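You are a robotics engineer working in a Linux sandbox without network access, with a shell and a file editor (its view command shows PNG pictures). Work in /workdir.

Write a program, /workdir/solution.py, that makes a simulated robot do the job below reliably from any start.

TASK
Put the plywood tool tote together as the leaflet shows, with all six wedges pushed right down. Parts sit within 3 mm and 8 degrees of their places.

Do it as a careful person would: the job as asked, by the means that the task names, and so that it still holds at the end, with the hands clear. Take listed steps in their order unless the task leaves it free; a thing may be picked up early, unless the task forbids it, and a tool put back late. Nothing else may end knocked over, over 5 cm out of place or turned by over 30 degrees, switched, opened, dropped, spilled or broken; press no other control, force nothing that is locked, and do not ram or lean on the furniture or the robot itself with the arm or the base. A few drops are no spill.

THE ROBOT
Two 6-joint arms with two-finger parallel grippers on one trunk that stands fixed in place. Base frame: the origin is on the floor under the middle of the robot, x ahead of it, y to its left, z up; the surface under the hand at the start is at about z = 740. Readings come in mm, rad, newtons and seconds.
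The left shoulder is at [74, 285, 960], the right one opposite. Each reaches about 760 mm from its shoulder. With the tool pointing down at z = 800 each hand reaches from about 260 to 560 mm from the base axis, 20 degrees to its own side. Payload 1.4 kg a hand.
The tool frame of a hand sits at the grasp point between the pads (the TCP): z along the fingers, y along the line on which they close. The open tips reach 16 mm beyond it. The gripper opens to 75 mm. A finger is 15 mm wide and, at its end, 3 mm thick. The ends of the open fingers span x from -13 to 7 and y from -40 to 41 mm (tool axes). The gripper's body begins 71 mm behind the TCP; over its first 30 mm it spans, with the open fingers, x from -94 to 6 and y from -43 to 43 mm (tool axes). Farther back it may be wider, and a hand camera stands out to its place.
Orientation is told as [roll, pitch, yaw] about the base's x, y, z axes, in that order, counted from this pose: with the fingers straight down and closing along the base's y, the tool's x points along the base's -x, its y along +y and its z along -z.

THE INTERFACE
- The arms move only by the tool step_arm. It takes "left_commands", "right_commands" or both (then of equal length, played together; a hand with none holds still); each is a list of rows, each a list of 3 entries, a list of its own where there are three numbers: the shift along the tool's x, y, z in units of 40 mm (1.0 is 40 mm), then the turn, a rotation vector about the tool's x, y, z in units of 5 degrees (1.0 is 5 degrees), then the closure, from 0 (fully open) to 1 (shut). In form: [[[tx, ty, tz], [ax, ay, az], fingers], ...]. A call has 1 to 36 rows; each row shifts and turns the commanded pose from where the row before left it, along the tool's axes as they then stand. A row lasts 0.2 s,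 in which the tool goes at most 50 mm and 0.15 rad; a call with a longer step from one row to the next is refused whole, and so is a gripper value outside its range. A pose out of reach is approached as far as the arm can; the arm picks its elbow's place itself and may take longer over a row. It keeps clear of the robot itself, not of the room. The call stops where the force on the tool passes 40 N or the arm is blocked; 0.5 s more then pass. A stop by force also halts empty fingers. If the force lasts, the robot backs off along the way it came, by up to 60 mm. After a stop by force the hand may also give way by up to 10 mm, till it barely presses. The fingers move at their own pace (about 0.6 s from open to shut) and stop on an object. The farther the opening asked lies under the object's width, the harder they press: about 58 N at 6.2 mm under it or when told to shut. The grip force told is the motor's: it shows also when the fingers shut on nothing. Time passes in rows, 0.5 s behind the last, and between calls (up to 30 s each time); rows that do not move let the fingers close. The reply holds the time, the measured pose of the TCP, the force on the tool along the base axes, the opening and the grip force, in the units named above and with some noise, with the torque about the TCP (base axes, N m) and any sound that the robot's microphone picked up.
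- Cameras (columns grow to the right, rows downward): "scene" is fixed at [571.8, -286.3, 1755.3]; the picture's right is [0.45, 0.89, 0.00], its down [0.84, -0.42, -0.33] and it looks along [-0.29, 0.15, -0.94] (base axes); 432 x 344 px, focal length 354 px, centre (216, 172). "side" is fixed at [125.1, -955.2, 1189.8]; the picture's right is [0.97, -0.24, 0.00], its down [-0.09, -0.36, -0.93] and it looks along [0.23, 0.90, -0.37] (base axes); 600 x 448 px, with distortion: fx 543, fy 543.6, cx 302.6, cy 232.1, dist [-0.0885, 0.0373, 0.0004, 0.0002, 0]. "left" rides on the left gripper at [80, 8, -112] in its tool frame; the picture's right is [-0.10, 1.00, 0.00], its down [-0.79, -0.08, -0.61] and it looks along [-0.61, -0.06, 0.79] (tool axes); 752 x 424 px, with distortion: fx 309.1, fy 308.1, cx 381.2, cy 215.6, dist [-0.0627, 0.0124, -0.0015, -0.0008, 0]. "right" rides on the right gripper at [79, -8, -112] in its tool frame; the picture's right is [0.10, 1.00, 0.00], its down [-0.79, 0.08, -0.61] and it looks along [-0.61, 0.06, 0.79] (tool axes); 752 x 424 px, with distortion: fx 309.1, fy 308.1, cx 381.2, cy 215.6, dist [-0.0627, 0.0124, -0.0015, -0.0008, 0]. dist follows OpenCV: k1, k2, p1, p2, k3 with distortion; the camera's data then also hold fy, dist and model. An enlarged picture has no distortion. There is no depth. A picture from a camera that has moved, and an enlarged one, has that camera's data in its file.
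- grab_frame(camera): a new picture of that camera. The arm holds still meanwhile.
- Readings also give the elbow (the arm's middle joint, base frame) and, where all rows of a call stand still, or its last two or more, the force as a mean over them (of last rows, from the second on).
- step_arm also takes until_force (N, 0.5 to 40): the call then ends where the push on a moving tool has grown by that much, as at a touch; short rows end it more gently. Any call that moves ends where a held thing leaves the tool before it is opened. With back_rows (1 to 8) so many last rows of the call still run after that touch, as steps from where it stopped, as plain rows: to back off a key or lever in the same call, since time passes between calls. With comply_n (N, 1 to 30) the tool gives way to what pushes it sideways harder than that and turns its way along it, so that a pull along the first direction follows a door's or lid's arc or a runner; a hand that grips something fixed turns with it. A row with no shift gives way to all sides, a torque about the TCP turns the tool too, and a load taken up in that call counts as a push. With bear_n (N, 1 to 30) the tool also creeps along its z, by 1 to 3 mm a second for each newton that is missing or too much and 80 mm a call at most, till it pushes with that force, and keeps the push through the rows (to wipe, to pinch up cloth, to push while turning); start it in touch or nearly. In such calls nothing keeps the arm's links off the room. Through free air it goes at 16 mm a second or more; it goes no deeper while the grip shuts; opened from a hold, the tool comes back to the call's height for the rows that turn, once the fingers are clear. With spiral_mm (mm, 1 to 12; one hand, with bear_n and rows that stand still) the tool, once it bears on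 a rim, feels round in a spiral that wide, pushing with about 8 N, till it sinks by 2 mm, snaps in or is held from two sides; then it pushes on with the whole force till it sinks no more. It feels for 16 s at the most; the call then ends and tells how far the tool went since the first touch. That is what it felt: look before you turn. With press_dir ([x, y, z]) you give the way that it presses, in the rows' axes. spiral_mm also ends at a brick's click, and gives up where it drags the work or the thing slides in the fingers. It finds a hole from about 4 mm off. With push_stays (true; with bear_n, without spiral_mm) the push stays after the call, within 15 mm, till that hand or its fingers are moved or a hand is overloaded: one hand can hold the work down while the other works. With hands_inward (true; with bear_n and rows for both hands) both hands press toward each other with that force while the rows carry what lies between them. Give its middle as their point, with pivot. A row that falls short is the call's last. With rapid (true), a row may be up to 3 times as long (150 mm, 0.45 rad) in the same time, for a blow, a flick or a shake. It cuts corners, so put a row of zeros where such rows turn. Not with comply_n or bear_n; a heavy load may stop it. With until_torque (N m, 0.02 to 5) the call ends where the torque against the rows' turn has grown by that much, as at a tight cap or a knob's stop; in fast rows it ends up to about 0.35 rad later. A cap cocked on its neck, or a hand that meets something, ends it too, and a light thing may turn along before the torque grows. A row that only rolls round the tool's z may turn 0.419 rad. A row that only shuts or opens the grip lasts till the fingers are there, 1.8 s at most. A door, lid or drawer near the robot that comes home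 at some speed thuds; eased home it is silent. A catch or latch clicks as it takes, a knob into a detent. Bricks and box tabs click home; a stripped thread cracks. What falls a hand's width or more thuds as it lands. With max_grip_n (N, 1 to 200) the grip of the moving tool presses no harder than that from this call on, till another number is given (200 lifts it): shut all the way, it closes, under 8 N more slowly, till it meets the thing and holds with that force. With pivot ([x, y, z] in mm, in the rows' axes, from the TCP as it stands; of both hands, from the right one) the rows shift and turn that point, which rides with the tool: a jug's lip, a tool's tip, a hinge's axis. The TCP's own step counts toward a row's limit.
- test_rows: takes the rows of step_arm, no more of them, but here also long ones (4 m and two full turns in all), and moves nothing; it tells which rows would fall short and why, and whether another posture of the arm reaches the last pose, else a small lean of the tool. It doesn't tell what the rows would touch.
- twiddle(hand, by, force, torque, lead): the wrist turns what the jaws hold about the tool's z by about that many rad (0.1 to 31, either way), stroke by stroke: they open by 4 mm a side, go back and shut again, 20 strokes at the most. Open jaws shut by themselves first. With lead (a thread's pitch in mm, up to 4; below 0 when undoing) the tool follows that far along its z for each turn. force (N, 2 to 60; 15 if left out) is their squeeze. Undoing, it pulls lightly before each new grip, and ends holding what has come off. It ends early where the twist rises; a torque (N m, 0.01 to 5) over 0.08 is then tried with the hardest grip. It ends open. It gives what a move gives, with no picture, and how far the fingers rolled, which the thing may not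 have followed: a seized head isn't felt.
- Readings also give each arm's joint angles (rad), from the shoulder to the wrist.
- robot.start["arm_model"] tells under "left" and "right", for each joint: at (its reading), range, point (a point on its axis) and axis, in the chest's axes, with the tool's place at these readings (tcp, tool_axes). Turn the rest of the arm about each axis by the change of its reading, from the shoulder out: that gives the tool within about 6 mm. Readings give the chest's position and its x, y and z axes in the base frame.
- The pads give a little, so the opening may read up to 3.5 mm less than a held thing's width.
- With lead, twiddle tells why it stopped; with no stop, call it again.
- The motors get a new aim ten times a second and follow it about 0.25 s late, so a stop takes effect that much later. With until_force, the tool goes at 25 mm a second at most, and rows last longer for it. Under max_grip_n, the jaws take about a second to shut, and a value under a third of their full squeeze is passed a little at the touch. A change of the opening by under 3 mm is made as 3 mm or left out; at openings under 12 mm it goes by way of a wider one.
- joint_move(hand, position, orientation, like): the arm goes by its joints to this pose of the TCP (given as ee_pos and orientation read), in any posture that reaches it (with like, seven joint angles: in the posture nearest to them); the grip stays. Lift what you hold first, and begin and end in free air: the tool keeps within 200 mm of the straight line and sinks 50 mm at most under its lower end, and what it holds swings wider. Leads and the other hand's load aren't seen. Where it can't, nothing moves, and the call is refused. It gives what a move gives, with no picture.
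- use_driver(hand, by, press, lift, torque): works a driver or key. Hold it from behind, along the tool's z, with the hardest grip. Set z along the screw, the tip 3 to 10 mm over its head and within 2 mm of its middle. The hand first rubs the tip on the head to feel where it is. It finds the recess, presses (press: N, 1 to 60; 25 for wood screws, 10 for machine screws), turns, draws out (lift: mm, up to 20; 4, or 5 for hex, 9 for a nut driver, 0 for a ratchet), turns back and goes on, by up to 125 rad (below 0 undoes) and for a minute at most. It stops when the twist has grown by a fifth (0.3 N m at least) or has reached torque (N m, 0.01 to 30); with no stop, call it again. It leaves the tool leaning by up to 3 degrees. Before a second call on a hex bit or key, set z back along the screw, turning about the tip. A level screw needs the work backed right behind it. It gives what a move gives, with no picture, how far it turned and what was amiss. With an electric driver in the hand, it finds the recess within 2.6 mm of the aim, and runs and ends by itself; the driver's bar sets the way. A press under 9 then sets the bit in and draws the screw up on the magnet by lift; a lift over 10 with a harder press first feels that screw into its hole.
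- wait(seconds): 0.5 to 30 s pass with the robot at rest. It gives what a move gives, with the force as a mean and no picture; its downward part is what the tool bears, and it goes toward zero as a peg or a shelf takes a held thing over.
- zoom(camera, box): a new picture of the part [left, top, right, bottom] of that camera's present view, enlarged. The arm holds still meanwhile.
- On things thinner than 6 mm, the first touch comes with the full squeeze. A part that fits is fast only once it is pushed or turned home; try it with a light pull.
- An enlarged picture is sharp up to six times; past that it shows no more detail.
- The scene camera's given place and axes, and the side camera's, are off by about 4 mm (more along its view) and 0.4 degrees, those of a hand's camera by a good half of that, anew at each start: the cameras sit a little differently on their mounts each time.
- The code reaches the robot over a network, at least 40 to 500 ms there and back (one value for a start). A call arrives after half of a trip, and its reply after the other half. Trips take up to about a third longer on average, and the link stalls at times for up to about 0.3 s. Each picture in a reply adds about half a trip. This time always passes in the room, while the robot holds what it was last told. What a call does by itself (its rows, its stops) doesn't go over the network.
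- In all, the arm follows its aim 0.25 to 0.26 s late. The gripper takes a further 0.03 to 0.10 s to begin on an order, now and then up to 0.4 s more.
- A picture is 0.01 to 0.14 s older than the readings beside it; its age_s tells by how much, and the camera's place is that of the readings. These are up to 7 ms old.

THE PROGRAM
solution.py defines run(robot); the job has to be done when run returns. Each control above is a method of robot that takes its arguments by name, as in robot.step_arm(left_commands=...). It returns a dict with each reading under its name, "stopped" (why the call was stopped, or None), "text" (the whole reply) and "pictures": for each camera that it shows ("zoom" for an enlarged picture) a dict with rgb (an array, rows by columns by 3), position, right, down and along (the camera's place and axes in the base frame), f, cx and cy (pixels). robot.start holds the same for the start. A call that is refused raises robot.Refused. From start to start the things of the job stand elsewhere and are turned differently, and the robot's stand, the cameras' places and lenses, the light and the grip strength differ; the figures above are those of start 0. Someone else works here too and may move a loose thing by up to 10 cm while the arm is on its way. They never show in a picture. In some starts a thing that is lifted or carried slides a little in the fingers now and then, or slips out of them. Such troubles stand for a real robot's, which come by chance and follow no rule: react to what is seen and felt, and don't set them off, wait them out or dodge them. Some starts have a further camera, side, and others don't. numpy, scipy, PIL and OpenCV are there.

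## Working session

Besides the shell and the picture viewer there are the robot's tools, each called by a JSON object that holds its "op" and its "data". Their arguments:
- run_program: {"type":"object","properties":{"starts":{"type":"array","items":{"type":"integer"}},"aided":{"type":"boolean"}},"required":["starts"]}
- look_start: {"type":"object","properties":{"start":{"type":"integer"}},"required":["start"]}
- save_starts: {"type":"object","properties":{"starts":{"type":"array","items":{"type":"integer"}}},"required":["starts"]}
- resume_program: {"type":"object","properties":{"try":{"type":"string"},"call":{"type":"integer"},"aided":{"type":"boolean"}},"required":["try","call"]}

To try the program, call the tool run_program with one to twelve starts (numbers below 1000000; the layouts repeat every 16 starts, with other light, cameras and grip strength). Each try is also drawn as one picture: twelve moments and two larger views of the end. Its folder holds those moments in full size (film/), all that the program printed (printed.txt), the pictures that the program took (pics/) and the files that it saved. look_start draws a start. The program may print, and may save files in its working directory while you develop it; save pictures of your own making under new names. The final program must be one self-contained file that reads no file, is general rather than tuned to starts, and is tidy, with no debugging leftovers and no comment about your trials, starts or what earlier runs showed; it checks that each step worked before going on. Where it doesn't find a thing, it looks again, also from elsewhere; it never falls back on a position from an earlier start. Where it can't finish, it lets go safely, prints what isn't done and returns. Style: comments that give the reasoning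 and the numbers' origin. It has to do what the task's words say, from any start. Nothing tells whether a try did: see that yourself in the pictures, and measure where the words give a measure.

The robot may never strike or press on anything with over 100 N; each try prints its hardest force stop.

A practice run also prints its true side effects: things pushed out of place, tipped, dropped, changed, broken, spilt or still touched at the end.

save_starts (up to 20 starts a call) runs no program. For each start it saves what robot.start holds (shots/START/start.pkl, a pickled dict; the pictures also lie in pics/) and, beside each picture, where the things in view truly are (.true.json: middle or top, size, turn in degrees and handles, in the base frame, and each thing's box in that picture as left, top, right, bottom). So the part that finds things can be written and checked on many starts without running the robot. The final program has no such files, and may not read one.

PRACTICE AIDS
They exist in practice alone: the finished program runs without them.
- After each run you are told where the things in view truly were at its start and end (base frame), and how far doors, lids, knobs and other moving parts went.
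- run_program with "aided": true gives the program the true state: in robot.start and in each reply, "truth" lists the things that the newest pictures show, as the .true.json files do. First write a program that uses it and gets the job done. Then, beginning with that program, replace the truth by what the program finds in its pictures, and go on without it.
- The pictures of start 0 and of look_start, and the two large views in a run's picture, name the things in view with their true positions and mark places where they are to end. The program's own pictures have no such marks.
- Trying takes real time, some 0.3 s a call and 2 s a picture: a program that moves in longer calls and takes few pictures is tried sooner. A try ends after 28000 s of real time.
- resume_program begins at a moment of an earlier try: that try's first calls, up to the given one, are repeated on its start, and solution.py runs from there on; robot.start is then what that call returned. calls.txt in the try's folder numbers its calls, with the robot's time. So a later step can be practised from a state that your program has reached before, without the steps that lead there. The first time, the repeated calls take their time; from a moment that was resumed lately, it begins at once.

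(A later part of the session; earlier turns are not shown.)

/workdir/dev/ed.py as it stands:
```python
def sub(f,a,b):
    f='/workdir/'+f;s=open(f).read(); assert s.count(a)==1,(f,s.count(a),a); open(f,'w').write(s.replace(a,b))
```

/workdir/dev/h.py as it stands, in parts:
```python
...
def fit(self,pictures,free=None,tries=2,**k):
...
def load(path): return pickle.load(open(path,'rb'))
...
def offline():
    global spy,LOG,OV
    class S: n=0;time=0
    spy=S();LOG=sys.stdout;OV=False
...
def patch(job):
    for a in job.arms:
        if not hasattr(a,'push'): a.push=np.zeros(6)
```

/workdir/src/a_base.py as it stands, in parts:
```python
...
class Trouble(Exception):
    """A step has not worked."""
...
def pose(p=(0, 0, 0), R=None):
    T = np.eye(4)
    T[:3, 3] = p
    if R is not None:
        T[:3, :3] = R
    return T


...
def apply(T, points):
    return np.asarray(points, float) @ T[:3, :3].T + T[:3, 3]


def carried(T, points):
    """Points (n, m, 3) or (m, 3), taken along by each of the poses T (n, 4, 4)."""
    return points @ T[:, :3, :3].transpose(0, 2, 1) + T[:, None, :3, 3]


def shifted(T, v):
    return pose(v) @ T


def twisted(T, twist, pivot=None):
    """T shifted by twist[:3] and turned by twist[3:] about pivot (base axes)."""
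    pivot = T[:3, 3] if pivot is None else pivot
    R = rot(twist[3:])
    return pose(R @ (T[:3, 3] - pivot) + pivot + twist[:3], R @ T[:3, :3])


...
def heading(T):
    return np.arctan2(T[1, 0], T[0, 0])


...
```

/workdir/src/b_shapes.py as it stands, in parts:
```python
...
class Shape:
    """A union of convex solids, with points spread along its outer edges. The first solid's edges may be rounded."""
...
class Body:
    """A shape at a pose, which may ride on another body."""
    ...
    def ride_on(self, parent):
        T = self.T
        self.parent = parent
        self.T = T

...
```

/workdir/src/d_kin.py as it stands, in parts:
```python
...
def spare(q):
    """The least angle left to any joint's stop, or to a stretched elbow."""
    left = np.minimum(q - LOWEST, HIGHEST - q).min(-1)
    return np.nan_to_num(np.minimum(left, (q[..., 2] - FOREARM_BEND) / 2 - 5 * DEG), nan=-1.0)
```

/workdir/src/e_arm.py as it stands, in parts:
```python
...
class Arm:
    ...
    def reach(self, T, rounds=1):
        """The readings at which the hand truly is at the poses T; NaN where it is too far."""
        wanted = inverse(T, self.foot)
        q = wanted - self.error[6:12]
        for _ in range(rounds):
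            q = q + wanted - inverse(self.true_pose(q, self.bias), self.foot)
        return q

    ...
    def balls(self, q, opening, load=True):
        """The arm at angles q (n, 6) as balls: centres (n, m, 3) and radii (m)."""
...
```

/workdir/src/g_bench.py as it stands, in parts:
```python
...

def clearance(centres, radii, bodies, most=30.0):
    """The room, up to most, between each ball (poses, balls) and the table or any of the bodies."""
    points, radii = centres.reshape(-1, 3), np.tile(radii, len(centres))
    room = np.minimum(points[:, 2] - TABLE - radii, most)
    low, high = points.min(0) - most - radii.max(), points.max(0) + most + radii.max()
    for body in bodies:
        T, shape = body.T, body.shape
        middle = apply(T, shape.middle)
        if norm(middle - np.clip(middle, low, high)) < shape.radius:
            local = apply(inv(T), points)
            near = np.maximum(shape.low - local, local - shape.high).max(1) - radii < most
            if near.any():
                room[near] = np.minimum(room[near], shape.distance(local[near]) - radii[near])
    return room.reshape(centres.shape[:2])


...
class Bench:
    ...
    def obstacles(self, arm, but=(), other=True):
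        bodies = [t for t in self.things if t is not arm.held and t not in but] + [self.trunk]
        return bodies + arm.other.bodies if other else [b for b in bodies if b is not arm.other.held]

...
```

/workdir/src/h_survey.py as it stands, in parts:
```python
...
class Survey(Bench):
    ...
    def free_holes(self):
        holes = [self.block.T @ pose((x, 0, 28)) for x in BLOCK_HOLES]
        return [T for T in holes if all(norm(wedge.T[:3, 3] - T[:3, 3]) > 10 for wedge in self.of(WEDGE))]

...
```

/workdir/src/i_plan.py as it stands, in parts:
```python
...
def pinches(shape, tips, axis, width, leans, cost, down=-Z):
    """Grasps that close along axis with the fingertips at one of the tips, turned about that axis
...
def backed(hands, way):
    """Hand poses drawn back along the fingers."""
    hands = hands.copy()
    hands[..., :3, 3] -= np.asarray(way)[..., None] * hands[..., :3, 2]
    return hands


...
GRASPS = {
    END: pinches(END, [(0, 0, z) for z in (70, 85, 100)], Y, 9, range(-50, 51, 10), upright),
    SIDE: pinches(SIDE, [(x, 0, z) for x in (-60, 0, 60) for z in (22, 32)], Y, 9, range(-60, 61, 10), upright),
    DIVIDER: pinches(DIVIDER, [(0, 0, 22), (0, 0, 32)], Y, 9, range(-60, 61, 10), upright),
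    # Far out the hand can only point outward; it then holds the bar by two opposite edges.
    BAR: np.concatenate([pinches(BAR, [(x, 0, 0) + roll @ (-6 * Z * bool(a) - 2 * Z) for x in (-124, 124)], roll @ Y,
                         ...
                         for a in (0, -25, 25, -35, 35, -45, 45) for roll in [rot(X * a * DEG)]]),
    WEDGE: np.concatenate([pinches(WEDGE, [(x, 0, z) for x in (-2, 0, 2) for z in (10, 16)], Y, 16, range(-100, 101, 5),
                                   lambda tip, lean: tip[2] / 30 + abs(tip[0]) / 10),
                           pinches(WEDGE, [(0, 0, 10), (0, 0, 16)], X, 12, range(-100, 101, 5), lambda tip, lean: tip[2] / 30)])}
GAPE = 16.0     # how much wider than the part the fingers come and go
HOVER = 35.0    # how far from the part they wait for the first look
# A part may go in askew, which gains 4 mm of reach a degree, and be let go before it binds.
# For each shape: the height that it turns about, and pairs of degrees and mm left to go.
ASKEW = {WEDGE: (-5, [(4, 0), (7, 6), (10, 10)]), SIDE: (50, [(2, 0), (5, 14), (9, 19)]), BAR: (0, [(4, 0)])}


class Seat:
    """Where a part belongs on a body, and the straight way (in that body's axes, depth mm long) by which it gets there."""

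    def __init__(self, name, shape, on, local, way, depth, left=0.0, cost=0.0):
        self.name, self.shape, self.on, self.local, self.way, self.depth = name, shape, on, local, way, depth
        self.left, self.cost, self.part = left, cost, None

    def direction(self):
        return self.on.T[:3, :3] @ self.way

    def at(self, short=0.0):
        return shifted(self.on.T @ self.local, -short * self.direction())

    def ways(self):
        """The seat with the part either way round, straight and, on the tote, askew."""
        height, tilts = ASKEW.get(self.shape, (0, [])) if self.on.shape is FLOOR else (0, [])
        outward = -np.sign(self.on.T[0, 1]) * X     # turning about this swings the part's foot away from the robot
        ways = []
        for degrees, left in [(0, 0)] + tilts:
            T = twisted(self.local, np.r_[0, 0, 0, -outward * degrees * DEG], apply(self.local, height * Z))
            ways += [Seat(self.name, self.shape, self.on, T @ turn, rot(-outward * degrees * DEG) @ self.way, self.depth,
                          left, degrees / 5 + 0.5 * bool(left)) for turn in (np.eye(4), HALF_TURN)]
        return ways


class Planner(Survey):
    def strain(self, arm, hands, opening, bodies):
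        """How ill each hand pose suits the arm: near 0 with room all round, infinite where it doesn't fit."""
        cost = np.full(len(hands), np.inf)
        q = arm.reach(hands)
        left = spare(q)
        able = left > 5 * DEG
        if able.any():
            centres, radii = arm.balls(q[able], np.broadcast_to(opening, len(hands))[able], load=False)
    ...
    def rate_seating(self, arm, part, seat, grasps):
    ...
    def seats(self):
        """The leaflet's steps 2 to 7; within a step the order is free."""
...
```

```bash
cd /workdir/dev; grep -l Traceback ../runs/02[01]_*/log.txt; cat >> h.py <<'E'
def surveyed(s):
    b=load(sorted(glob.glob(f'/workdir/runs/02[01]_start{s}/ck_*.pkl'))[0]);patch(b);return b
E
cat > t15.py <<'E'
from h import *
offline()
# least askew (tilt about floor x, about floor y, yaw) for each tenon / bar wedge seat
G=GRASPS[WEDGE];G=G[G['width']==16]
for s in range(16):
    b=surveyed(s);steps=b.seats();ws=b.of(WEDGE)
    for seat,p in zip(steps[0],b.of(END)): p.ride_on(b.floor);p.T=seat.at()
    b.things=[t for t in b.things if t.shape is not WEDGE]
    line=f'{s:2d} {b.floor.T[:2,3].round()} {heading(b.floor.T)/DEG-90:4.0f}'
    for k,seat in enumerate(steps[1]+steps[5]):
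        if k==4:
            for sh,st in((SIDE,steps[2]),(DIVIDER,steps[3]),(BAR,steps[4][:1])):
                for se,p in zip(st,b.of(sh)): p.ride_on(b.floor);p.T=se.at()
        opts=sorted(itertools.product(range(-12,13,3),range(-18,19,3)),key=lambda o:np.hypot(o[0],o[1]))
        res='none'
        for tx,yaw in opts:
            got=''
            for arm in b.arms:
                T=twisted(seat.local,np.r_[0,0,0,tx*DEG,0,yaw*DEG],apply(seat.local,-5*Z))
                w=Seat('w',WEDGE,b.floor,T,rot(X*tx*DEG)@-Z,SHANK,0 if np.hypot(tx,yaw)<1 else 10)
                c=b.rate_seating(arm,ws[0],w,G)
                if np.isfinite(c).any():
                    Ts=w.at()@G['T'][np.isfinite(c)];lean=np.sign(Ts[:,2,0])*np.arccos(-Ts[:,2,2])/DEG
                    got+=f'{arm.side[0]}{np.isfinite(c).sum()}[{lean.min():.0f},{lean.max():.0f}]'
            if got: res=(f't{tx}y{yaw} ' if tx or yaw else '')+got;break
        line+=f' | {res}'
    print(line,flush=True)
E
time python t15.py
```

```text
 0 [ 372. -174.]    4 | r10[5,25] | r8[5,20] | r9[5,25] | r9[5,25] | l70[-85,-10]r15[-35,5] | r69[-40,50]
 1 [400. -19.]   -7 | l18[5,30] | l16[5,30] | r23[15,40] | r29[5,40] | l141[-75,80]r3[-35,-30] | l2[-35,-35]r139[-85,75]
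 2 [518.  44.]   -9 | l11[5,30] | t-3y0 l4[6,15] | t0y3 r14[30,50] | r11[30,45] | t-3y0 l2[-40,-35]r1[-55,-55] | r74[-90,-20]
 3 [370.  36.]  -12 | l26[5,45] | l32[5,50] | l2[5,5] | t-9y0 l2[10,10] | l97[-55,65]r1[-35,-35] | l7[-35,-15]r69[-85,5]
 4 [546.  39.]    5 | l9[5,25] | l9[5,25] | r34[-55,50] | t-3y-3 r15[-50,55] | l123[-80,80] | t-3y0 l3[-55,-55]r69[-75,70]
 5 [393. 127.]    7 | l10[5,25] | l10[5,25] | t-3y0 r4[-50,-50] | t-3y0 r1[-50,-50] | l94[-55,75] | l7[-35,-10]r74[-90,-20]
 6 [412. -66.]    5 | t-3y0 r2[6,6] | t0y-3 l4[25,30] | r28[5,45] | r28[5,45] | l68[-85,-20]r6[-35,-20] | r105[-60,70]
 7 [509.  54.]    3 | l14[5,30] | l19[5,35] | r24[5,45] | r18[10,40] | l122[-75,75] | r111[-80,80]
 8 [ 521. -186.]  -13 | l16[-60,55] | t-9y6 l5[-61,-56] | r9[5,25] | r9[5,25] | r2[-35,-35] | r98[-60,65]
 9 [458. 159.]   -0 | l9[5,25] | l10[5,25] | l2[5,5]r4[-55,-50] | t3y3 r1[-45,-45] | l46[-40,40] | l6[-35,-20]r68[-90,-30]
10 [530. -18.]  -11 | l26[5,45] | t-6y3 l17[-55,41] | r5[15,25] | r9[5,25] | t-3y0 r8[-55,-50] | r124[-90,65]
11 [532.  34.]    6 | l11[5,25] | l10[5,25] | r35[-55,50] | t-3y0 r29[-65,45] | l129[-80,80] | r47[-70,70]
12 [353. -61.]   -4 | r1[5,5] | l8[15,25] | r26[5,45] | r28[5,50] | l119[-85,70]r7[-35,-15] | l2[-35,-35]r114[-65,80]
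13 [492. -28.]   -7 | l12[5,30] | l12[5,30] | r33[-65,40] | r43[-65,55] | l110[-75,75] | r131[-80,80]
14 [528. 104.]  -11 | l9[5,25] | t-3y3 l2[11,11] | r7[-60,-50] | r7[-60,-50] | t-6y0 l59[-26,21] | r66[-90,-30]
15 [453.  -7.]    1 | l24[10,45] | l28[5,45] | r16[5,25] | r16[5,25] | l134[-80,80] | r150[-80,80]
real	0m25.326s
user	0m43.842s
sys	0m0.795s
```

```bash
cd /workdir/dev; python - <<'E'
s=open('../src/i_plan.py').read()
head=s[:s.index('GAPE = 16.0')]
head=head.replace("for x in (-2, 0, 2) for z in (10, 16)], Y, 16, range(-100, 101, 5),","for x in (-3, 0, 3) for z in (10, 16)], Y, 16, range(-100, 101, 5),")
head=head.replace("pinches(WEDGE, [(0, 0, 10), (0, 0, 16)], X, 12, range(-100, 101, 5), lambda tip, lean: tip[2] / 30)])}","pinches(WEDGE, [(0, y, z) for y in (-3, 0, 3) for z in (10, 16)], X, 12, range(-130, 131, 10),\n                                   lambda tip, lean: tip[2] / 30 + abs(tip[1]) / 10)])}")
new=head+'''GAPE = 16.0     # how much wider than the part the fingers come and go
HOVER = 35.0    # how far from the part they wait for the first look

# For each kind of seat: the part's points that have to meet their openings, the mm left to go
# at each such meeting, and the newtons that push it home, try after try.
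JOINTS = {"end": ([(-TENON_Y, 0, 30), (TENON_Y, 0, 30)], [38], (5, 7, 8)),
          "wedge": ([(0, 0, -SHANK)], [SHANK], (12, 18, 26)),
          "side": ([(-END_X, 0, 0), (END_X, 0, 0)], [54, 27], (4, 8, 14)),
          "divider": ([(-SIDE_Y, 0, 0), (SIDE_Y, 0, 0)], [54, 27], (4, 8, 14)),
          "bar": ([(138, 0, 0)], [247, 38], (0, 0, 0)),
          "block": ([(0, 0, -SHANK)], [SHANK], (2, 5)),
          "holder": ([(-30, 0, 0), (30, 0, 0)], [16], (2, 5)),
          "rest": ([(-70, 0, -8), (70, 0, -8)], [6], (1,))}
# A part may go in askew, which gains the arm 4 mm of reach a degree, and be let go before it
# binds. The height that it turns about; then degrees of tilt and of yaw, and the mm left to go.
WEDGE_ASKEW = (-5, [(tilt, yaw, min(abs(tilt) + 1.3 * abs(yaw), 14) * (abs(tilt) > 3 or yaw != 0))
                    for tilt in (-3, 0, 3, 6, 9, 12) for yaw in (0, -4, 4, -8, 8)])
ASKEW = {"wedge": WEDGE_ASKEW, "block": WEDGE_ASKEW, "bar": (0, [(0, 0, 0), (2, 0, 0), (4, 0, 0)]),
         "side": (50, [(0, 0, 0), (2, 0, 0), (4, 0, 12), (6, 0, 16), (9, 0, 19), (12, 0, 21)])}


class Seat:
    """Where a part belongs on a body, and the straight way (in that body's axes) by which it gets there."""

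    def __init__(self, kind, shape, on, local, way=-Z, left=0.0, cost=0.0):
        self.kind, self.shape, self.on, self.local, self.way = kind, shape, on, local, way
        keys, self.gates, self.pushes = JOINTS[kind]
        self.keys = np.array(keys, float) * (np.sign(local[:3, 0] @ way) if kind == "bar" else 1)
        self.depth, self.left, self.cost, self.part = self.gates[0], left, cost, None

    def direction(self):
        return self.on.T[:3, :3] @ self.way

    def at(self, short=0.0):
        return shifted(self.on.T @ self.local, -short * self.direction())

    def ways(self):
        """The seat with the part either way round, straight first and then ever more askew."""
        height, options = ASKEW.get(self.kind, (0, [(0, 0, 0)]))
        outward = np.sign(self.on.T[0, 1]) * X      # turning about this swings the part's foot away from the robot
        ways = []
        for tilt, yaw, left in options:
            turn = (outward * tilt + Z * yaw) * DEG
            T = twisted(self.local, np.r_[0, 0, 0, turn], apply(self.local, height * Z))
            cost = abs(tilt) / 5 + abs(yaw) / 4 + 0.5 * bool(left)
            ways += [Seat(self.kind, self.shape, self.on, T @ half, rot(turn) @ self.way, left, cost) for half in (np.eye(4), HALF_TURN)]
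        return sorted(ways, key=lambda way: way.cost)


class Planner(Survey):
    def strain(self, arm, hands, opening, bodies, allow):
        """How ill each hand pose suits the arm: near 0 with room all round, infinite where it doesn't fit.
        The margins that are asked for shrink as allow goes from 0 to 1."""
        cost = np.full(len(hands), np.inf)
        q = arm.reach(hands)
        left = spare(q) / DEG
        able = left > 5 - 4 * allow
        if able.any():
            centres, radii = arm.balls(q[able], np.broadcast_to(opening, len(hands))[able], load=False)
            # The fingertips are placed by sight; farther from them, errors of angle add up.
            need = 1.2 + 0.06 * norm(centres - carried(hands[able], FINGERTIP * Z[None]), axis=2)
            room = (clearance(centres, radii, bodies) - np.minimum(need, 14)).min(1)
            cost[able] = np.where(room > -2.5 * allow, np.exp(-np.maximum(room, -3) / 4), np.inf) + 1.5 * np.exp(-(left[able] - 5) / 10)
        return cost

    def rate(self, arm, stages, bodies, allow=0.0):
        """The worst strain over the stages, each hand poses and openings."""
        worst = np.zeros(len(stages[0][0]))
        for hands, opening in stages:
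            k = np.isfinite(worst)
            if k.any():
                worst[k] = np.maximum(worst[k], self.strain(arm, hands[k], np.broadcast_to(opening, len(k))[k], bodies, allow))
        return worst

    def rate_taking(self, arm, part, grasps, allow=0.0):
        hands, wide = part.T @ grasps["T"], grasps["width"] + GAPE
        stages = [(backed(hands, share * (grasps["depth"] + HOVER)), wide) for share in (0, 1, 0.33, 0.67)]
        stages += [(shifted(hands, up * Z), grasps["width"]) for up in (15, 30)]
        return self.rate(arm, stages, self.obstacles(arm, [part], other=False), allow)

    def rate_seating(self, arm, part, way, grasps, allow=0.0):
        hands = way.at(way.left) @ grasps["T"]
        stages = [(backed(hands, share * (grasps["depth"] + 15)), grasps["width"] + GAPE) for share in (0, 1, 0.5)]
        stages += [(way.at(short) @ grasps["T"], grasps["width"]) for short in np.linspace(way.left, way.depth + 15, 4)[1:]]
        costs = self.rate(arm, stages, self.obstacles(arm, [part], other=False), allow)
        if way.kind == "bar":       # it is pushed from its rear end
            costs[grasps["T"][:, 0, 3] * way.keys[0, 0] > 0] = np.inf
        return 1.5 * costs + way.cost

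    def plan(self, parts, seats, allow=0.0):
        """For each part and seat that one grip can join: cost, arm, grasp, and the way into the seat."""
        plans, grasps = {}, GRASPS[seats[0].shape] if seats else None
        takings = [np.array([self.rate_taking(arm, part, grasps, allow) for part in parts]) + grasps["cost"]
                   for arm in self.arms] if parts and seats else []
        for seat in seats:
            for way in seat.ways():
                for arm, taking in zip(self.arms, takings):
                    # Grasps that can't better any plan so far are not rated.
                    best = np.array([plans.get((part, seat), (np.inf,))[0] for part in parts])
                    able = (taking + way.cost + 0.5 < np.minimum(best, best.min() + 3)[:, None]).any(0)
                    if able.any():
                        costs = taking[:, able] + self.rate_seating(arm, parts[0], way, grasps[able], allow)
                        for part, row, least in zip(parts, costs, best):
                            if row.min() < least:
                                plans[part, seat] = (row.min(), arm, grasps[able][row.argmin()], way)
        return plans

    def hole_seats(self):
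        return [Seat("block", WEDGE, self.block, inv(self.block.T) @ T) for T in self.free_holes()]

    def seats(self):
        """The leaflet's steps 2 to 7; within a step the order is free, and the bar may go in from either end."""
        floor, across = self.floor, rot(Z * np.pi / 2)
        return [[Seat("end", END, floor, pose((s * END_X, 0, 0), across), -s * X) for s in (1, -1)],
                [Seat("wedge", WEDGE, floor, pose((s * HOLE_X, t * TENON_Y, DECK_Z))) for s in (1, -1) for t in (1, -1)],
                [Seat("side", SIDE, floor, pose((0, s * SIDE_Y, DECK_Z))) for s in (-1, 1)],
                [Seat("divider", DIVIDER, floor, pose((s * DIVIDER_X, 0, DECK_Z), across)) for s in (1, -1)],
                [Seat("bar", BAR, floor, pose((0, 0, WINDOW_Z)), s * X) for s in (1, -1)],
                [Seat("wedge", WEDGE, self.bar, pose((s * HOLE_X, 0, 8))) for s in (1, -1)]]

    def spare_parts(self, shape):
        return [part for part in self.of(shape) if part.home is None]

    def open_seats(self):
        """What is left of the first step that isn't done."""
        for step in self.steps:
            todo = [seat for seat in step if seat.part is None]
            if len(todo) > (step[0].kind == "bar"):
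                return todo
        return []

    def next_move(self):
        """Part, seat and plan. Loose wedges go into their block first: there they are out of the ends'
        way, can't be knocked over, and stand as the seats want them."""
        def cheapest(plans):
            key = min(plans, key=lambda k: plans[k][0])
            return key + plans[key]

        todo = self.open_seats()
        parts = self.spare_parts(todo[0].shape)
        loose_wedges = [wedge for wedge in self.spare_parts(WEDGE) if wedge.parent is not self.block]
        for allow in (0.0, 0.6):
            plans = self.plan(loose_wedges, self.hole_seats(), allow)
            if plans:
                return cheapest(plans)
        for allow in (0.0, 0.6):
            plans = self.plan(parts, todo, allow)
            if plans and todo[0].kind == "bar":
                return cheapest(plans)
            if plans:
                # Of the best way to share the parts out, the hardest move comes first, while there is most room.
                shares = min(itertools.permutations(parts, len(todo)),
                             key=lambda share: sum(plans.get(key, (20,))[0] for key in zip(share, todo)))
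                key = max((key for key in zip(shares, todo) if key in plans), key=lambda k: plans[k][0])
                return key + plans[key]
            if todo[0].shape is WEDGE:
                # No grip goes all the way: change grips in a hole from which one does.
                holes = {hole: Body("wedge", WEDGE, hole.at()) for hole in self.hole_seats()}
                onward = self.plan(list(holes.values()), todo, allow)
                costs = {hole: min(onward.get((holes[hole], seat), (np.inf,))[0] for seat in todo) for hole in holes}
                plans = self.plan(parts, [hole for hole in holes if costs[hole] < np.inf], allow)
                if plans:
                    return cheapest({key: (plan[0] + costs[key[1]],) + plan[1:] for key, plan in plans.items()})
        raise Trouble(f"no hand can bring a {todo[0].kind} to its place")
'''
open('../src/i_plan.py','w').write(new)
E
cat > t10.py <<'E'
from h import *
offline()
def desc(c,arm,g,way):
    T=way.at()@g['T'];lean=np.sign(T[2,0])*np.arccos(-T[2,2])/DEG
    return f"{way.kind[:2]}:{arm.side[0]}{c:.1f}/{lean:.0f}"+(f"w{g['width']:.0f}" if way.kind=='bar' else '')+(f"A{way.cost:.1f}" if way.cost else '')
for s in [int(a) for a in sys.argv[1:]]:
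    b=surveyed(s);b.steps=b.seats();t0=time.time();out=[]
    while b.open_seats() and len(out)<25:
        try: part,seat,c,arm,g,way=b.next_move()
        except Trouble as t: out.append(str(t)+str([x.local[:3,3] for x in b.open_seats()]));break
        out.append(desc(c,arm,g,way));part.ride_on(seat.on);part.T=seat.at()
        if seat.kind!='block': seat.part=part;part.home=seat.local
        if seat.kind=='end' and len(b.open_seats())==1:
            out+=[f'LOOSE{w.T[:3,3].round()}{w.T[:3,:3].round(1).tolist()}' for w in b.spare_parts(WEDGE) if w.parent is None]
    print(s,' '.join(out),round(time.time()-t0),'s',flush=True)
E
export OMP_NUM_THREADS=1 OPENBLAS_NUM_THREADS=1; (python t10.py 0 1 2 3 4 5 6 7 > ../tmp/a.txt 2>&1 &) ; python t10.py 8 9 10 11 12 13 14 15 > ../tmp/b.txt 2>&1; sleep 20; cat ../tmp/a.txt ../tmp/b.txt
```

```text
0 bl:r0.9/10 bl:r0.9/20 bl:r2.5/6A0.6 en:l2.1/-30 LOOSE[ 273. -216.  746.][[0.0, 0.9, 0.5], [-0.0, 0.5, -0.9], [-1.0, 0.0, 0.0]] en:r1.8/-20 we:r2.5/10 we:l4.7/-45A1.5 we:r2.5/15 we:r2.3/20 si:l1.9/-30 si:r0.8/-10 di:r2.1/-20 di:r0.6/-10 ba:l1.0/-50w20 we:l2.4/-50 no hand can bring a wedge to its place[array([-116.,    0.,    8.])] 44 s
1 bl:l0.9/0 bl:l0.9/-10 bl:l1.0/-10 en:r1.8/-20 LOOSE[306.  28. 748.][[-0.6, -0.0, 0.8], [0.8, -0.0, 0.6], [0.0, 1.0, 0.0]] en:l1.7/-40 we:r3.3/25 we:r3.1/15 we:l2.4/15 we:l2.3/20 si:r1.3/-30 si:l0.9/-10 di:l0.8/-20 di:r0.8/-20 ba:r1.8/30w20 we:l1.6/-50 no hand can bring a wedge to its place[array([-116.,    0.,    8.])] 46 s
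2 bl:l0.9/-10 bl:r0.9/-20 bl:l1.2/-35 en:r1.7/-40 en:l1.7/-40 we:r4.6/-45A2.1 we:r4.3/40 we:l3.0/6A0.6 we:l1.9/15 si:r4.5/-40A1.7 si:l1.2/-10 di:r1.4/-40 di:l1.0/-30 ba:l2.7/0w25 we:l2.8/-45A0.6 we:r1.6/-45 32 s
3 bl:l1.0/0 bl:l1.6/5 en:r1.8/-20 en:l1.8/-20 we:r4.6/-45A2.1 we:l2.9/5 we:l1.8/20 we:l1.8/20 si:l1.1/-10 si:r0.9/-10 di:r0.8/-10 di:l0.7/-10 ba:l1.0/0w20 we:l1.9/-40 we:r1.8/-35 38 s
4 bl:l1.0/-20 bl:l1.1/-30 bl:l1.2/-30 bl:r1.2/-10 en:r1.9/-40 en:l1.7/-40 we:r5.3/-51A2.3 we:l3.0/10 we:l2.7/15 we:r2.3/45 si:l5.5/-41A2.3 si:r2.0/-40 di:r1.5/-40 di:l1.2/-40 ba:r3.2/40w26 we:r3.4/-60A0.6 we:l1.9/-50 36 s
5 en:r1.8/-40 en:l1.8/-20 we:r3.9/-50A1.5 we:l2.6/5 we:l2.0/20 we:l2.0/15 si:r1.4/-30 si:l0.8/-10 di:r1.3/-30 di:l0.7/-10 ba:l1.1/10w20 we:l1.8/-40 we:r1.5/-55 20 s
6 bl:r1.1/0 en:r1.8/-40 LOOSE[316. -78. 746.][[0.0, -0.2, 1.0], [0.0, 1.0, 0.2], [-1.0, 0.0, 0.0]] en:l1.7/-40 we:l4.6/-45A2.1 we:r3.9/6A0.6 we:r1.9/20 we:r1.7/40 si:r1.3/-30 si:l1.2/-30 di:l1.0/-30 di:r0.8/-20 ba:r2.0/27w25 we:l1.7/-40 no hand can bring a wedge to its place[array([-116.,    0.,    8.])] 34 s
7 en:r1.8/-40 en:l1.7/-40 we:r3.8/35 we:r2.7/40 we:l2.4/10 we:l2.3/15 si:l3.0/-40A0.4 si:r1.6/-40 di:r1.4/-40 di:l1.0/-30 ba:r4.1/32w25 we:r2.3/-50 we:l1.7/-50 27 s
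8 en:l2.2/-50 LOOSE[427.  55. 746.][[0.0, -1.0, 0.2], [0.0, 0.2, 1.0], [-1.0, 0.0, 0.0]] en:r1.7/-40 we:l6.1/-61A3.3 we:l2.5/-55 we:r2.0/20 we:r1.9/10 si:l4.2/-51A2.3 bl:l6.4/55A3.1 si:r1.9/-40 di:l2.3/-50 di:r0.9/-30 no hand can bring a bar to its place[array([  0.,   0., 126.]), array([  0.,   0., 126.])] 24 s
9 bl:l1.0/-10 bl:l1.5/-15 en:r1.8/-40 en:l1.7/-40 we:r4.6/-45A2.1 we:l1.9/10 we:l1.8/20 we:r1.8/-55 si:r1.7/-40 si:l1.4/-30 di:r2.1/-40 di:l0.8/-20 ba:r2.7/-46w25 we:l2.1/5 we:r1.5/-55 24 s
10 bl:l0.8/-20 bl:l1.1/-25 en:l1.7/-40 LOOSE[331.  88. 748.][[0.9, 0.0, -0.5], [-0.5, 0.0, -0.9], [0.0, 1.0, 0.0]] en:r1.7/-40 we:l5.3/13A2.3 bl:r4.9/40A1.5 we:r4.6/-45A2.1 we:r3.7/10 we:l2.4/20 si:r3.0/-40 si:l1.7/-30 di:l1.2/-40 di:r1.2/-30 ba:l2.8/40w26 we:l3.7/-33A2.1 we:r1.5/-50 40 s
11 bl:r0.8/-10 en:r1.8/-40 en:l1.7/-40 we:r3.9/-60A0.6 we:l2.8/15 we:l2.8/10 we:r2.0/45 si:l4.5/-40A1.7 si:r1.7/-40 di:r1.4/-40 di:l1.2/-30 ba:r4.0/38w25 we:r3.1/-55A0.6 we:l1.6/-55 29 s
12 bl:l0.9/10 bl:r1.3/20 en:l1.8/-20 en:r1.8/-20 we:r4.2/6A0.6 we:r2.9/35 we:r2.4/35 bl:r7.8/10 we:r7.0/13A2.9 si:l0.9/-10 si:r0.9/-10 di:l0.8/-20 di:r0.7/-10 ba:r1.3/10w20 we:r3.2/-10A1.5 we:l2.8/-15 31 s
13 en:r1.7/-40 LOOSE[ 312. -167.  746.][[-0.0, 0.5, -0.9], [-0.0, -0.9, -0.5], [-1.0, 0.0, 0.0]] en:l1.7/-40 we:l5.2/-45A2.1 we:l3.2/5 we:r2.1/40 we:r1.8/-55 si:r2.2/-40 si:l1.3/-30 di:l1.1/-30 di:r1.0/-30 ba:r4.3/46w25 we:r3.6/80 we:l3.6/-30 30 s
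14 bl:l0.9/-10 en:r1.9/-40 LOOSE[412.  19. 748.][[0.2, -0.0, 1.0], [1.0, 0.0, -0.2], [0.0, 1.0, 0.0]] en:l1.7/-40 we:l5.4/10A2.3 we:l4.5/6A0.6 we:l2.1/10 we:r1.9/-55 si:l5.0/-32A2.9 si:r1.8/-40 di:r2.2/-50 di:l0.9/-30 ba:r2.9/-51w26 we:r1.5/-55 no hand can bring a wedge to its place[array([116.,   0.,   8.])] 43 s
15 bl:l0.8/-35 en:r1.8/-20 LOOSE[282. 144. 748.][[0.5, 0.0, -0.8], [-0.8, 0.0, -0.5], [0.0, 1.0, 0.0]] LOOSE[371. -39. 746.][[0.0, -0.2, 1.0], [0.0, 1.0, 0.2], [-1.0, 0.0, 0.0]] en:l1.7/-40 we:l3.2/15 we:r3.1/5 we:l2.9/40 we:r2.8/10 si:r1.5/-30 si:l1.1/-10 di:l0.9/-30 di:r0.8/-20 ba:l3.0/32w25 no hand can bring a wedge to its place[array([116.,   0.,   8.]), array([-116.,    0.,    8.])] 43 s
```

```bash
cd /workdir/dev; cat > t16.py <<'E'
from h import *
offline()
G=GRASPS[WEDGE]
for s in (0,1,6,8,10,13,14,15):
    b=surveyed(s)
    for w in b.of(WEDGE):
        if abs(w.T[2,2])<.5:
            out=f'{s} {w.T[:3,3].round()} '
            for arm in b.arms:
                for allow in (0,.6):
                    c=b.rate_taking(arm,w,G,allow);k=np.isfinite(c)
                    lean=np.arccos(-G['T'][k,2,2])/DEG
                    out+=f' {arm.side[0]}{allow}:{k.sum()}'+(f'[{lean.min():.0f},{lean.max():.0f}]c{c.min():.1f}' if k.any() else '')
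            print(out)
b=surveyed(8);st=b.seats()
for step in st[:4]:
    for se,p in zip(step,b.of(step[0].shape)): p.ride_on(b.floor);p.T=se.at()
G=GRASPS[BAR]
for arm in b.arms:
    c=b.rate_taking(arm,b.bar,G,.6);print(arm.side,[(round(g['width']),g['T'][:3,2].round(1).tolist()) for g in G[np.isfinite(c)]])
    for se in st[4]:
        for w in se.ways()[:2]:
            c=b.rate_seating(arm,b.bar,w,G,.6);print('  seat',se.way,np.isfinite(c).sum(),set(G[np.isfinite(c)]['width'].round()))
print(b.bar.T,b.of(LEAFLET)[0].T)
E
python t16.py
```

```text
0 [ 273. -216.  746.]  l0:0 l0.6:0 r0:28[70,100]c0.4 r0.6:46[65,100]c0.4
1 [306.  28. 748.]  l0:9[70,110]c0.8 l0.6:16[60,110]c0.8 r0:3[110,110]c0.6 r0.6:6[100,110]c0.6
6 [316. -78. 746.]  l0:4[80,80]c1.8 l0.6:11[75,100]c1.4 r0:0 r0.6:1[100,100]c1.3
8 [427.  55. 746.]  l0:49[65,95]c0.3 l0.6:60[65,100]c0.3 r0:4[100,100]c1.1 r0.6:6[100,100]c1.1
10 [331.  88. 748.]  l0:42[60,120]c0.2 l0.6:53[60,120]c0.2 r0:24[40,80]c0.2 r0.6:29[40,90]c0.2
13 [ 312. -167.  746.]  l0:0 l0.6:0 r0:14[80,90]c0.2 r0.6:23[75,95]c0.2
14 [412.  19. 748.]  l0:17[100,130]c0.3 l0.6:20[100,130]c0.3 r0:17[100,130]c0.3 r0.6:20[100,130]c0.3
15 [282. 144. 748.]  l0:8[90,100]c0.8 l0.6:13[90,110]c0.8 r0:0 r0.6:0
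15 [371. -39. 746.]  l0:1[95,95]c2.2 l0.6:3[90,95]c2.2 r0:0 r0.6:0
left []
  seat [1. 0. 0.] 0 set()
  seat [1. 0. 0.] 0 set()
  seat [-1. -0. -0.] 23 {np.float64(25.0), np.float64(26.0)}
  seat [-1. -0. -0.] 23 {np.float64(25.0), np.float64(26.0)}
right []
  seat [1. 0. 0.] 21 {np.float64(25.0), np.float64(26.0), np.float64(20.0)}
  seat [1. 0. 0.] 21 {np.float64(25.0), np.float64(26.0), np.float64(20.0)}
  seat [-1. -0. -0.] 0 set()
  seat [-1. -0. -0.] 0 set()
[[   0.     -1.      0.    647.98]
 [   1.      0.      0.   -169.24]
 [   0.      0.      1.    767.  ]
 [   0.      0.      0.      1.  ]] [[   1.      0.      0.    740.9 ]
 [   0.      1.      0.   -256.46]
 [   0.      0.      1.    740.  ]
 [   0.      0.      0.      1.  ]]
```

```bash
cd /workdir/dev; python - <<'E'
from ed import sub
s=open('../src/i_plan.py').read()
s=s[:s.index('    def next_move(self):')]+'''    def table_seats(self, part):
        """Places on the table where the part can lie well away from all else, and from the tote to come."""
        lies = WEDGE_LIES[1:] if part.shape is WEDGE else [(np.eye(3), 8.0)]
        places = self.random.uniform((230, -480, -np.pi), (560, 480, np.pi), (600, 3))
        poses = np.array([pose((x, y, TABLE + height), rot(Z * yaw) @ R)
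                          for (x, y, yaw), (R, height) in zip(places, itertools.cycle(lies))])
        bodies = self.obstacles(self.arms[0], [part, self.arms[1].held], other=False) + [Body("", BUILDING_ROOM, self.floor.T)]
        room = clearance(carried(poses, part.shape.outline), np.zeros(len(part.shape.outline)), bodies, table=False).min(1)
        return [Seat("table", part.shape, Body("table"), T) for T in poses[room > 25][:70]]

    def plan_among(self, things, *arguments):
        """The plans that there would be if these things stood on the bench."""
        now, self.things = self.things, things
        try:
            return self.plan(*arguments)
        finally:
            self.things = now

    def by_way_of(self, parts, stops, seats, allow, things):
        """The first of two moves that bring a part to one of the seats, with a change of grip at one of the stops."""
        moves, tried = [], set()
        for (part, stop), plan in sorted(self.plan(parts, stops, allow).items(), key=lambda item: item[1][0]):
            if stop not in tried and len(moves) < 4 and len(tried) < 30:
                tried.add(stop)
                others = [thing for thing in things if thing is not part]
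                onward = self.plan_among(others, [Body(part.name, part.shape, stop.at())], seats, allow)
                moves += [(plan[0] + min(o[0] for o in onward.values()), (part, stop) + plan)] if onward else []
        return min(moves, key=lambda move: move[0])[1] if moves else None

    def tidying_move(self, allow):
        """Loose wedges go into their block first: there they are out of the ends' way, can't be knocked over,
        and stand as the seats want them. The bar is moved while it can be reached, if the tote will hide it."""
        wedges, holes = [w for w in self.spare_parts(WEDGE) if w.parent is not self.block], self.hole_seats()
        plans = self.plan(wedges, holes, allow)
        if plans:
            key = min(plans, key=lambda k: plans[k][0])
            return key + plans[key]
        move = wedges and self.by_way_of(wedges, self.table_seats(wedges[0]), holes, allow, self.things)
        if move or any(seat.part for seat in self.steps[0]):
            return move
        later = [Body("", seat.shape, seat.local, seat.on) for step in self.steps[:4] for seat in step]
        later += [thing for thing in self.things if thing.shape not in (END, SIDE, DIVIDER)]
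        if not self.plan_among(later, [self.bar], self.steps[4], allow):
            return self.by_way_of([self.bar], self.table_seats(self.bar), self.steps[4], allow, later)
        return None

    def building_move(self, allow):
        todo = self.open_seats()
        parts = self.spare_parts(todo[0].shape)
        plans = self.plan(parts, todo, allow)
        if not plans:
            stops = self.hole_seats() if todo[0].shape is WEDGE else self.table_seats(self.bar) if todo[0].shape is BAR else []
            return self.by_way_of(parts, stops, todo, allow, self.things)
        if todo[0].kind == "bar":
            key = min(plans, key=lambda k: plans[k][0])
        else:
            # Of the best way to share the parts out, the hardest move comes first, while there is most room.
            shares = min(itertools.permutations(parts, len(todo)),
                         key=lambda share: sum(plans.get(key, (20,))[0] for key in zip(share, todo)))
            key = max((key for key in zip(shares, todo) if key in plans), key=lambda k: plans[k][0])
        return key + plans[key]

    def next_move(self):
        """Part, seat, cost, arm, grasp and way. Narrower margins are taken only where the full ones give nothing."""
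        for kind_of_move, allow in itertools.product((self.tidying_move, self.building_move), (0.0, 0.6)):
            move = kind_of_move(allow)
            if move:
                return move
        raise Trouble(f"no hand can bring a {self.open_seats()[0].kind} to its place")
'''
s=s.replace('''          "rest": ([(-70, 0, -8), (70, 0, -8)], [6], (1,))}''','''          "table": ([(0, 0, 0)], [0], (1.5,))}''')
s=s.replace('''

class Seat:''','''# What the ends sweep as they go on, with room for the hands, in the floor's frame.
BUILDING_ROOM = Shape([box(-200, 200, -100, 100, 0, 150)])


class Seat:''')
s=s.replace('''                                   lambda tip, lean: tip[2] / 30 + abs(tip[1]) / 10)])}''','''                                   lambda tip, lean: tip[2] / 30 + abs(tip[1]) / 10)] +
                          # One that lies close to something may have to be taken by either end of its head.
                          [pinches(WEDGE, [(0, 0, 3), (0, 0, 23)], axis, width, [s * a for s in (1, -1) for a in range(70, 131, 10)],
                                   lambda tip, lean: 1.2) for axis, width in ((Y, 16), (X, 12))])}''')
open('../src/i_plan.py','w').write(s)
sub('src/g_bench.py','''def clearance(centres, radii, bodies, most=30.0):''','''def clearance(centres, radii, bodies, most=30.0, table=True):''')
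sub('src/g_bench.py','''    room = np.minimum(points[:, 2] - TABLE - radii, most)
''','''    room = np.minimum(points[:, 2] - TABLE - radii, most) if table else np.full(len(points), float(most))
''')
sub('dev/t10.py',"part.ride_on(seat.on);part.T=seat.at()","part.ride_on(None if seat.kind=='table' else seat.on);part.T=seat.at()")
sub('dev/t10.py',"if seat.kind!='block'","if seat.kind not in('block','table')")
sub('dev/t10.py',"    return f\"{way.kind[:2]}:","    return f\"{way.kind[:2]}{way.at()[:2,3].round() if way.kind=='table' else ''}:")
E
export OMP_NUM_THREADS=1 OPENBLAS_NUM_THREADS=1; (python t10.py 0 1 6 8 > ../tmp/a.txt 2>&1 &) ; python t10.py 10 12 13 14 15 > ../tmp/b.txt 2>&1; sleep 5; cat ../tmp/a.txt ../tmp/b.txt
```

```text
0 bl:r0.9/10 bl:r0.9/20 bl:r2.5/6A0.6 ta[251. 404.]:l4.0/-20 bl:l3.1/-55 en:l2.1/-30 en:r1.8/-20 we:r2.8/10 we:r2.5/10 we:r2.5/15 we:r2.3/20 si:l1.9/-30 si:r0.8/-10 di:r2.1/-20 di:r0.6/-10 ba:l1.0/-50w20 we:r2.4/-5 we:l2.2/-50 38 s
1 bl:l0.9/0 bl:l0.9/-10 bl:l1.0/-10 en:r1.8/-20 LOOSE[306.  28. 748.][[-0.6, -0.0, 0.8], [0.8, -0.0, 0.6], [0.0, 1.0, 0.0]] en:l1.7/-40 we:r3.3/25 we:r3.1/15 we:l2.4/15 we:l2.3/20 si:r1.3/-30 si:l0.9/-10 di:l0.8/-20 di:r0.8/-20 ba:r1.8/30w20 we:l1.6/-50 no hand can bring a wedge to its place[array([-116.,    0.,    8.])] 60 s
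6 bl:r1.1/0 ta[261. 352.]:l3.1/-10 bl:r6.3/45A2.1 en:r1.8/-40 en:l1.7/-40 we:l4.6/-45A2.1 we:r3.8/6A0.6 we:r1.9/25 we:r1.7/40 si:r1.3/-30 si:l1.2/-30 di:l1.0/-30 di:r0.8/-20 ba:r2.0/27w25 we:r1.8/-45 we:l1.6/-50 31 s
8 ta[301. 287.]:l1.8/0 bl:l1.7/-55 en:l2.2/-50 en:r1.7/-40 we:l6.0/-61A3.3 we:l2.7/-55 we:r2.0/20 we:r1.9/10 si:l4.2/-51A2.3 si:r1.9/-40 di:l2.3/-50 di:r0.9/-30 no hand can bring a bar to its place[array([  0.,   0., 126.]), array([  0.,   0., 126.])] 26 s
10 bl:l0.8/-20 bl:l1.1/-25 ta[ 295. -228.]:r1.7/-20 bl:l5.1/40A2.5 en:l1.7/-40 en:r1.7/-40 we:l5.3/13A2.3 we:r4.3/15 we:r4.0/10 we:l2.4/15 si:r3.0/-40 si:l1.7/-30 di:l1.2/-40 di:r1.2/-30 ba:l2.8/40w26 we:l3.7/-33A2.1 we:r1.5/-55 46 s
12 bl:l0.9/10 bl:r1.3/20 en:l1.8/-20 en:r1.8/-20 we:r4.2/6A0.6 we:r2.9/35 we:r2.4/35 bl:r0.8/10 we:r7.0/13A2.9 si:l0.9/-10 si:r0.9/-10 di:l0.8/-20 di:r0.7/-10 ba:r1.3/10w20 we:r3.2/-10A1.5 we:l2.8/-15 35 s
13 ta[ 448. -349.]:r1.3/-5 bl:r2.5/-55 en:r1.7/-40 en:l1.7/-40 we:l5.2/-45A2.1 we:l3.2/5 we:r2.1/40 we:r2.0/-55 si:r2.2/-40 si:l1.3/-30 di:l1.1/-30 di:r1.0/-30 ba:r4.3/46w25 we:l3.6/-30 we:r1.8/-45 30 s
14 bl:l0.9/-10 ta[ 281. -129.]:l1.3/-30 bl:r5.4/40A2.5 en:r1.9/-40 en:l1.7/-40 we:l4.6/12A1.7 we:l2.2/10 we:r1.9/-55 we:r1.6/-55 si:l5.0/-32A2.9 si:r1.8/-40 di:r2.2/-50 di:l0.9/-30 ba:r2.9/-51w26 we:l3.6/-33A2.1 we:r1.5/-55 42 s
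15 bl:l0.8/-35 ta[275. 298.]:l2.3/-10 bl:r5.3/31A2.3 en:r1.8/-20 LOOSE[371. -39. 746.][[0.0, -0.2, 1.0], [0.0, 1.0, 0.2], [-1.0, 0.0, 0.0]] en:l1.7/-40 we:l3.2/15 we:l2.9/40 we:r2.7/10 ta[ 385. -459.]:r3.5/-30 ta[ 328. -457.]:r1.2/0 bl:r3.7/-55A0.6 we:r2.4/20 si:r1.5/-30 si:l1.1/-10 di:l0.9/-30 di:r0.8/-20 ba:l3.0/32w25 we:r1.9/-35 we:l1.7/-40 59 s
```

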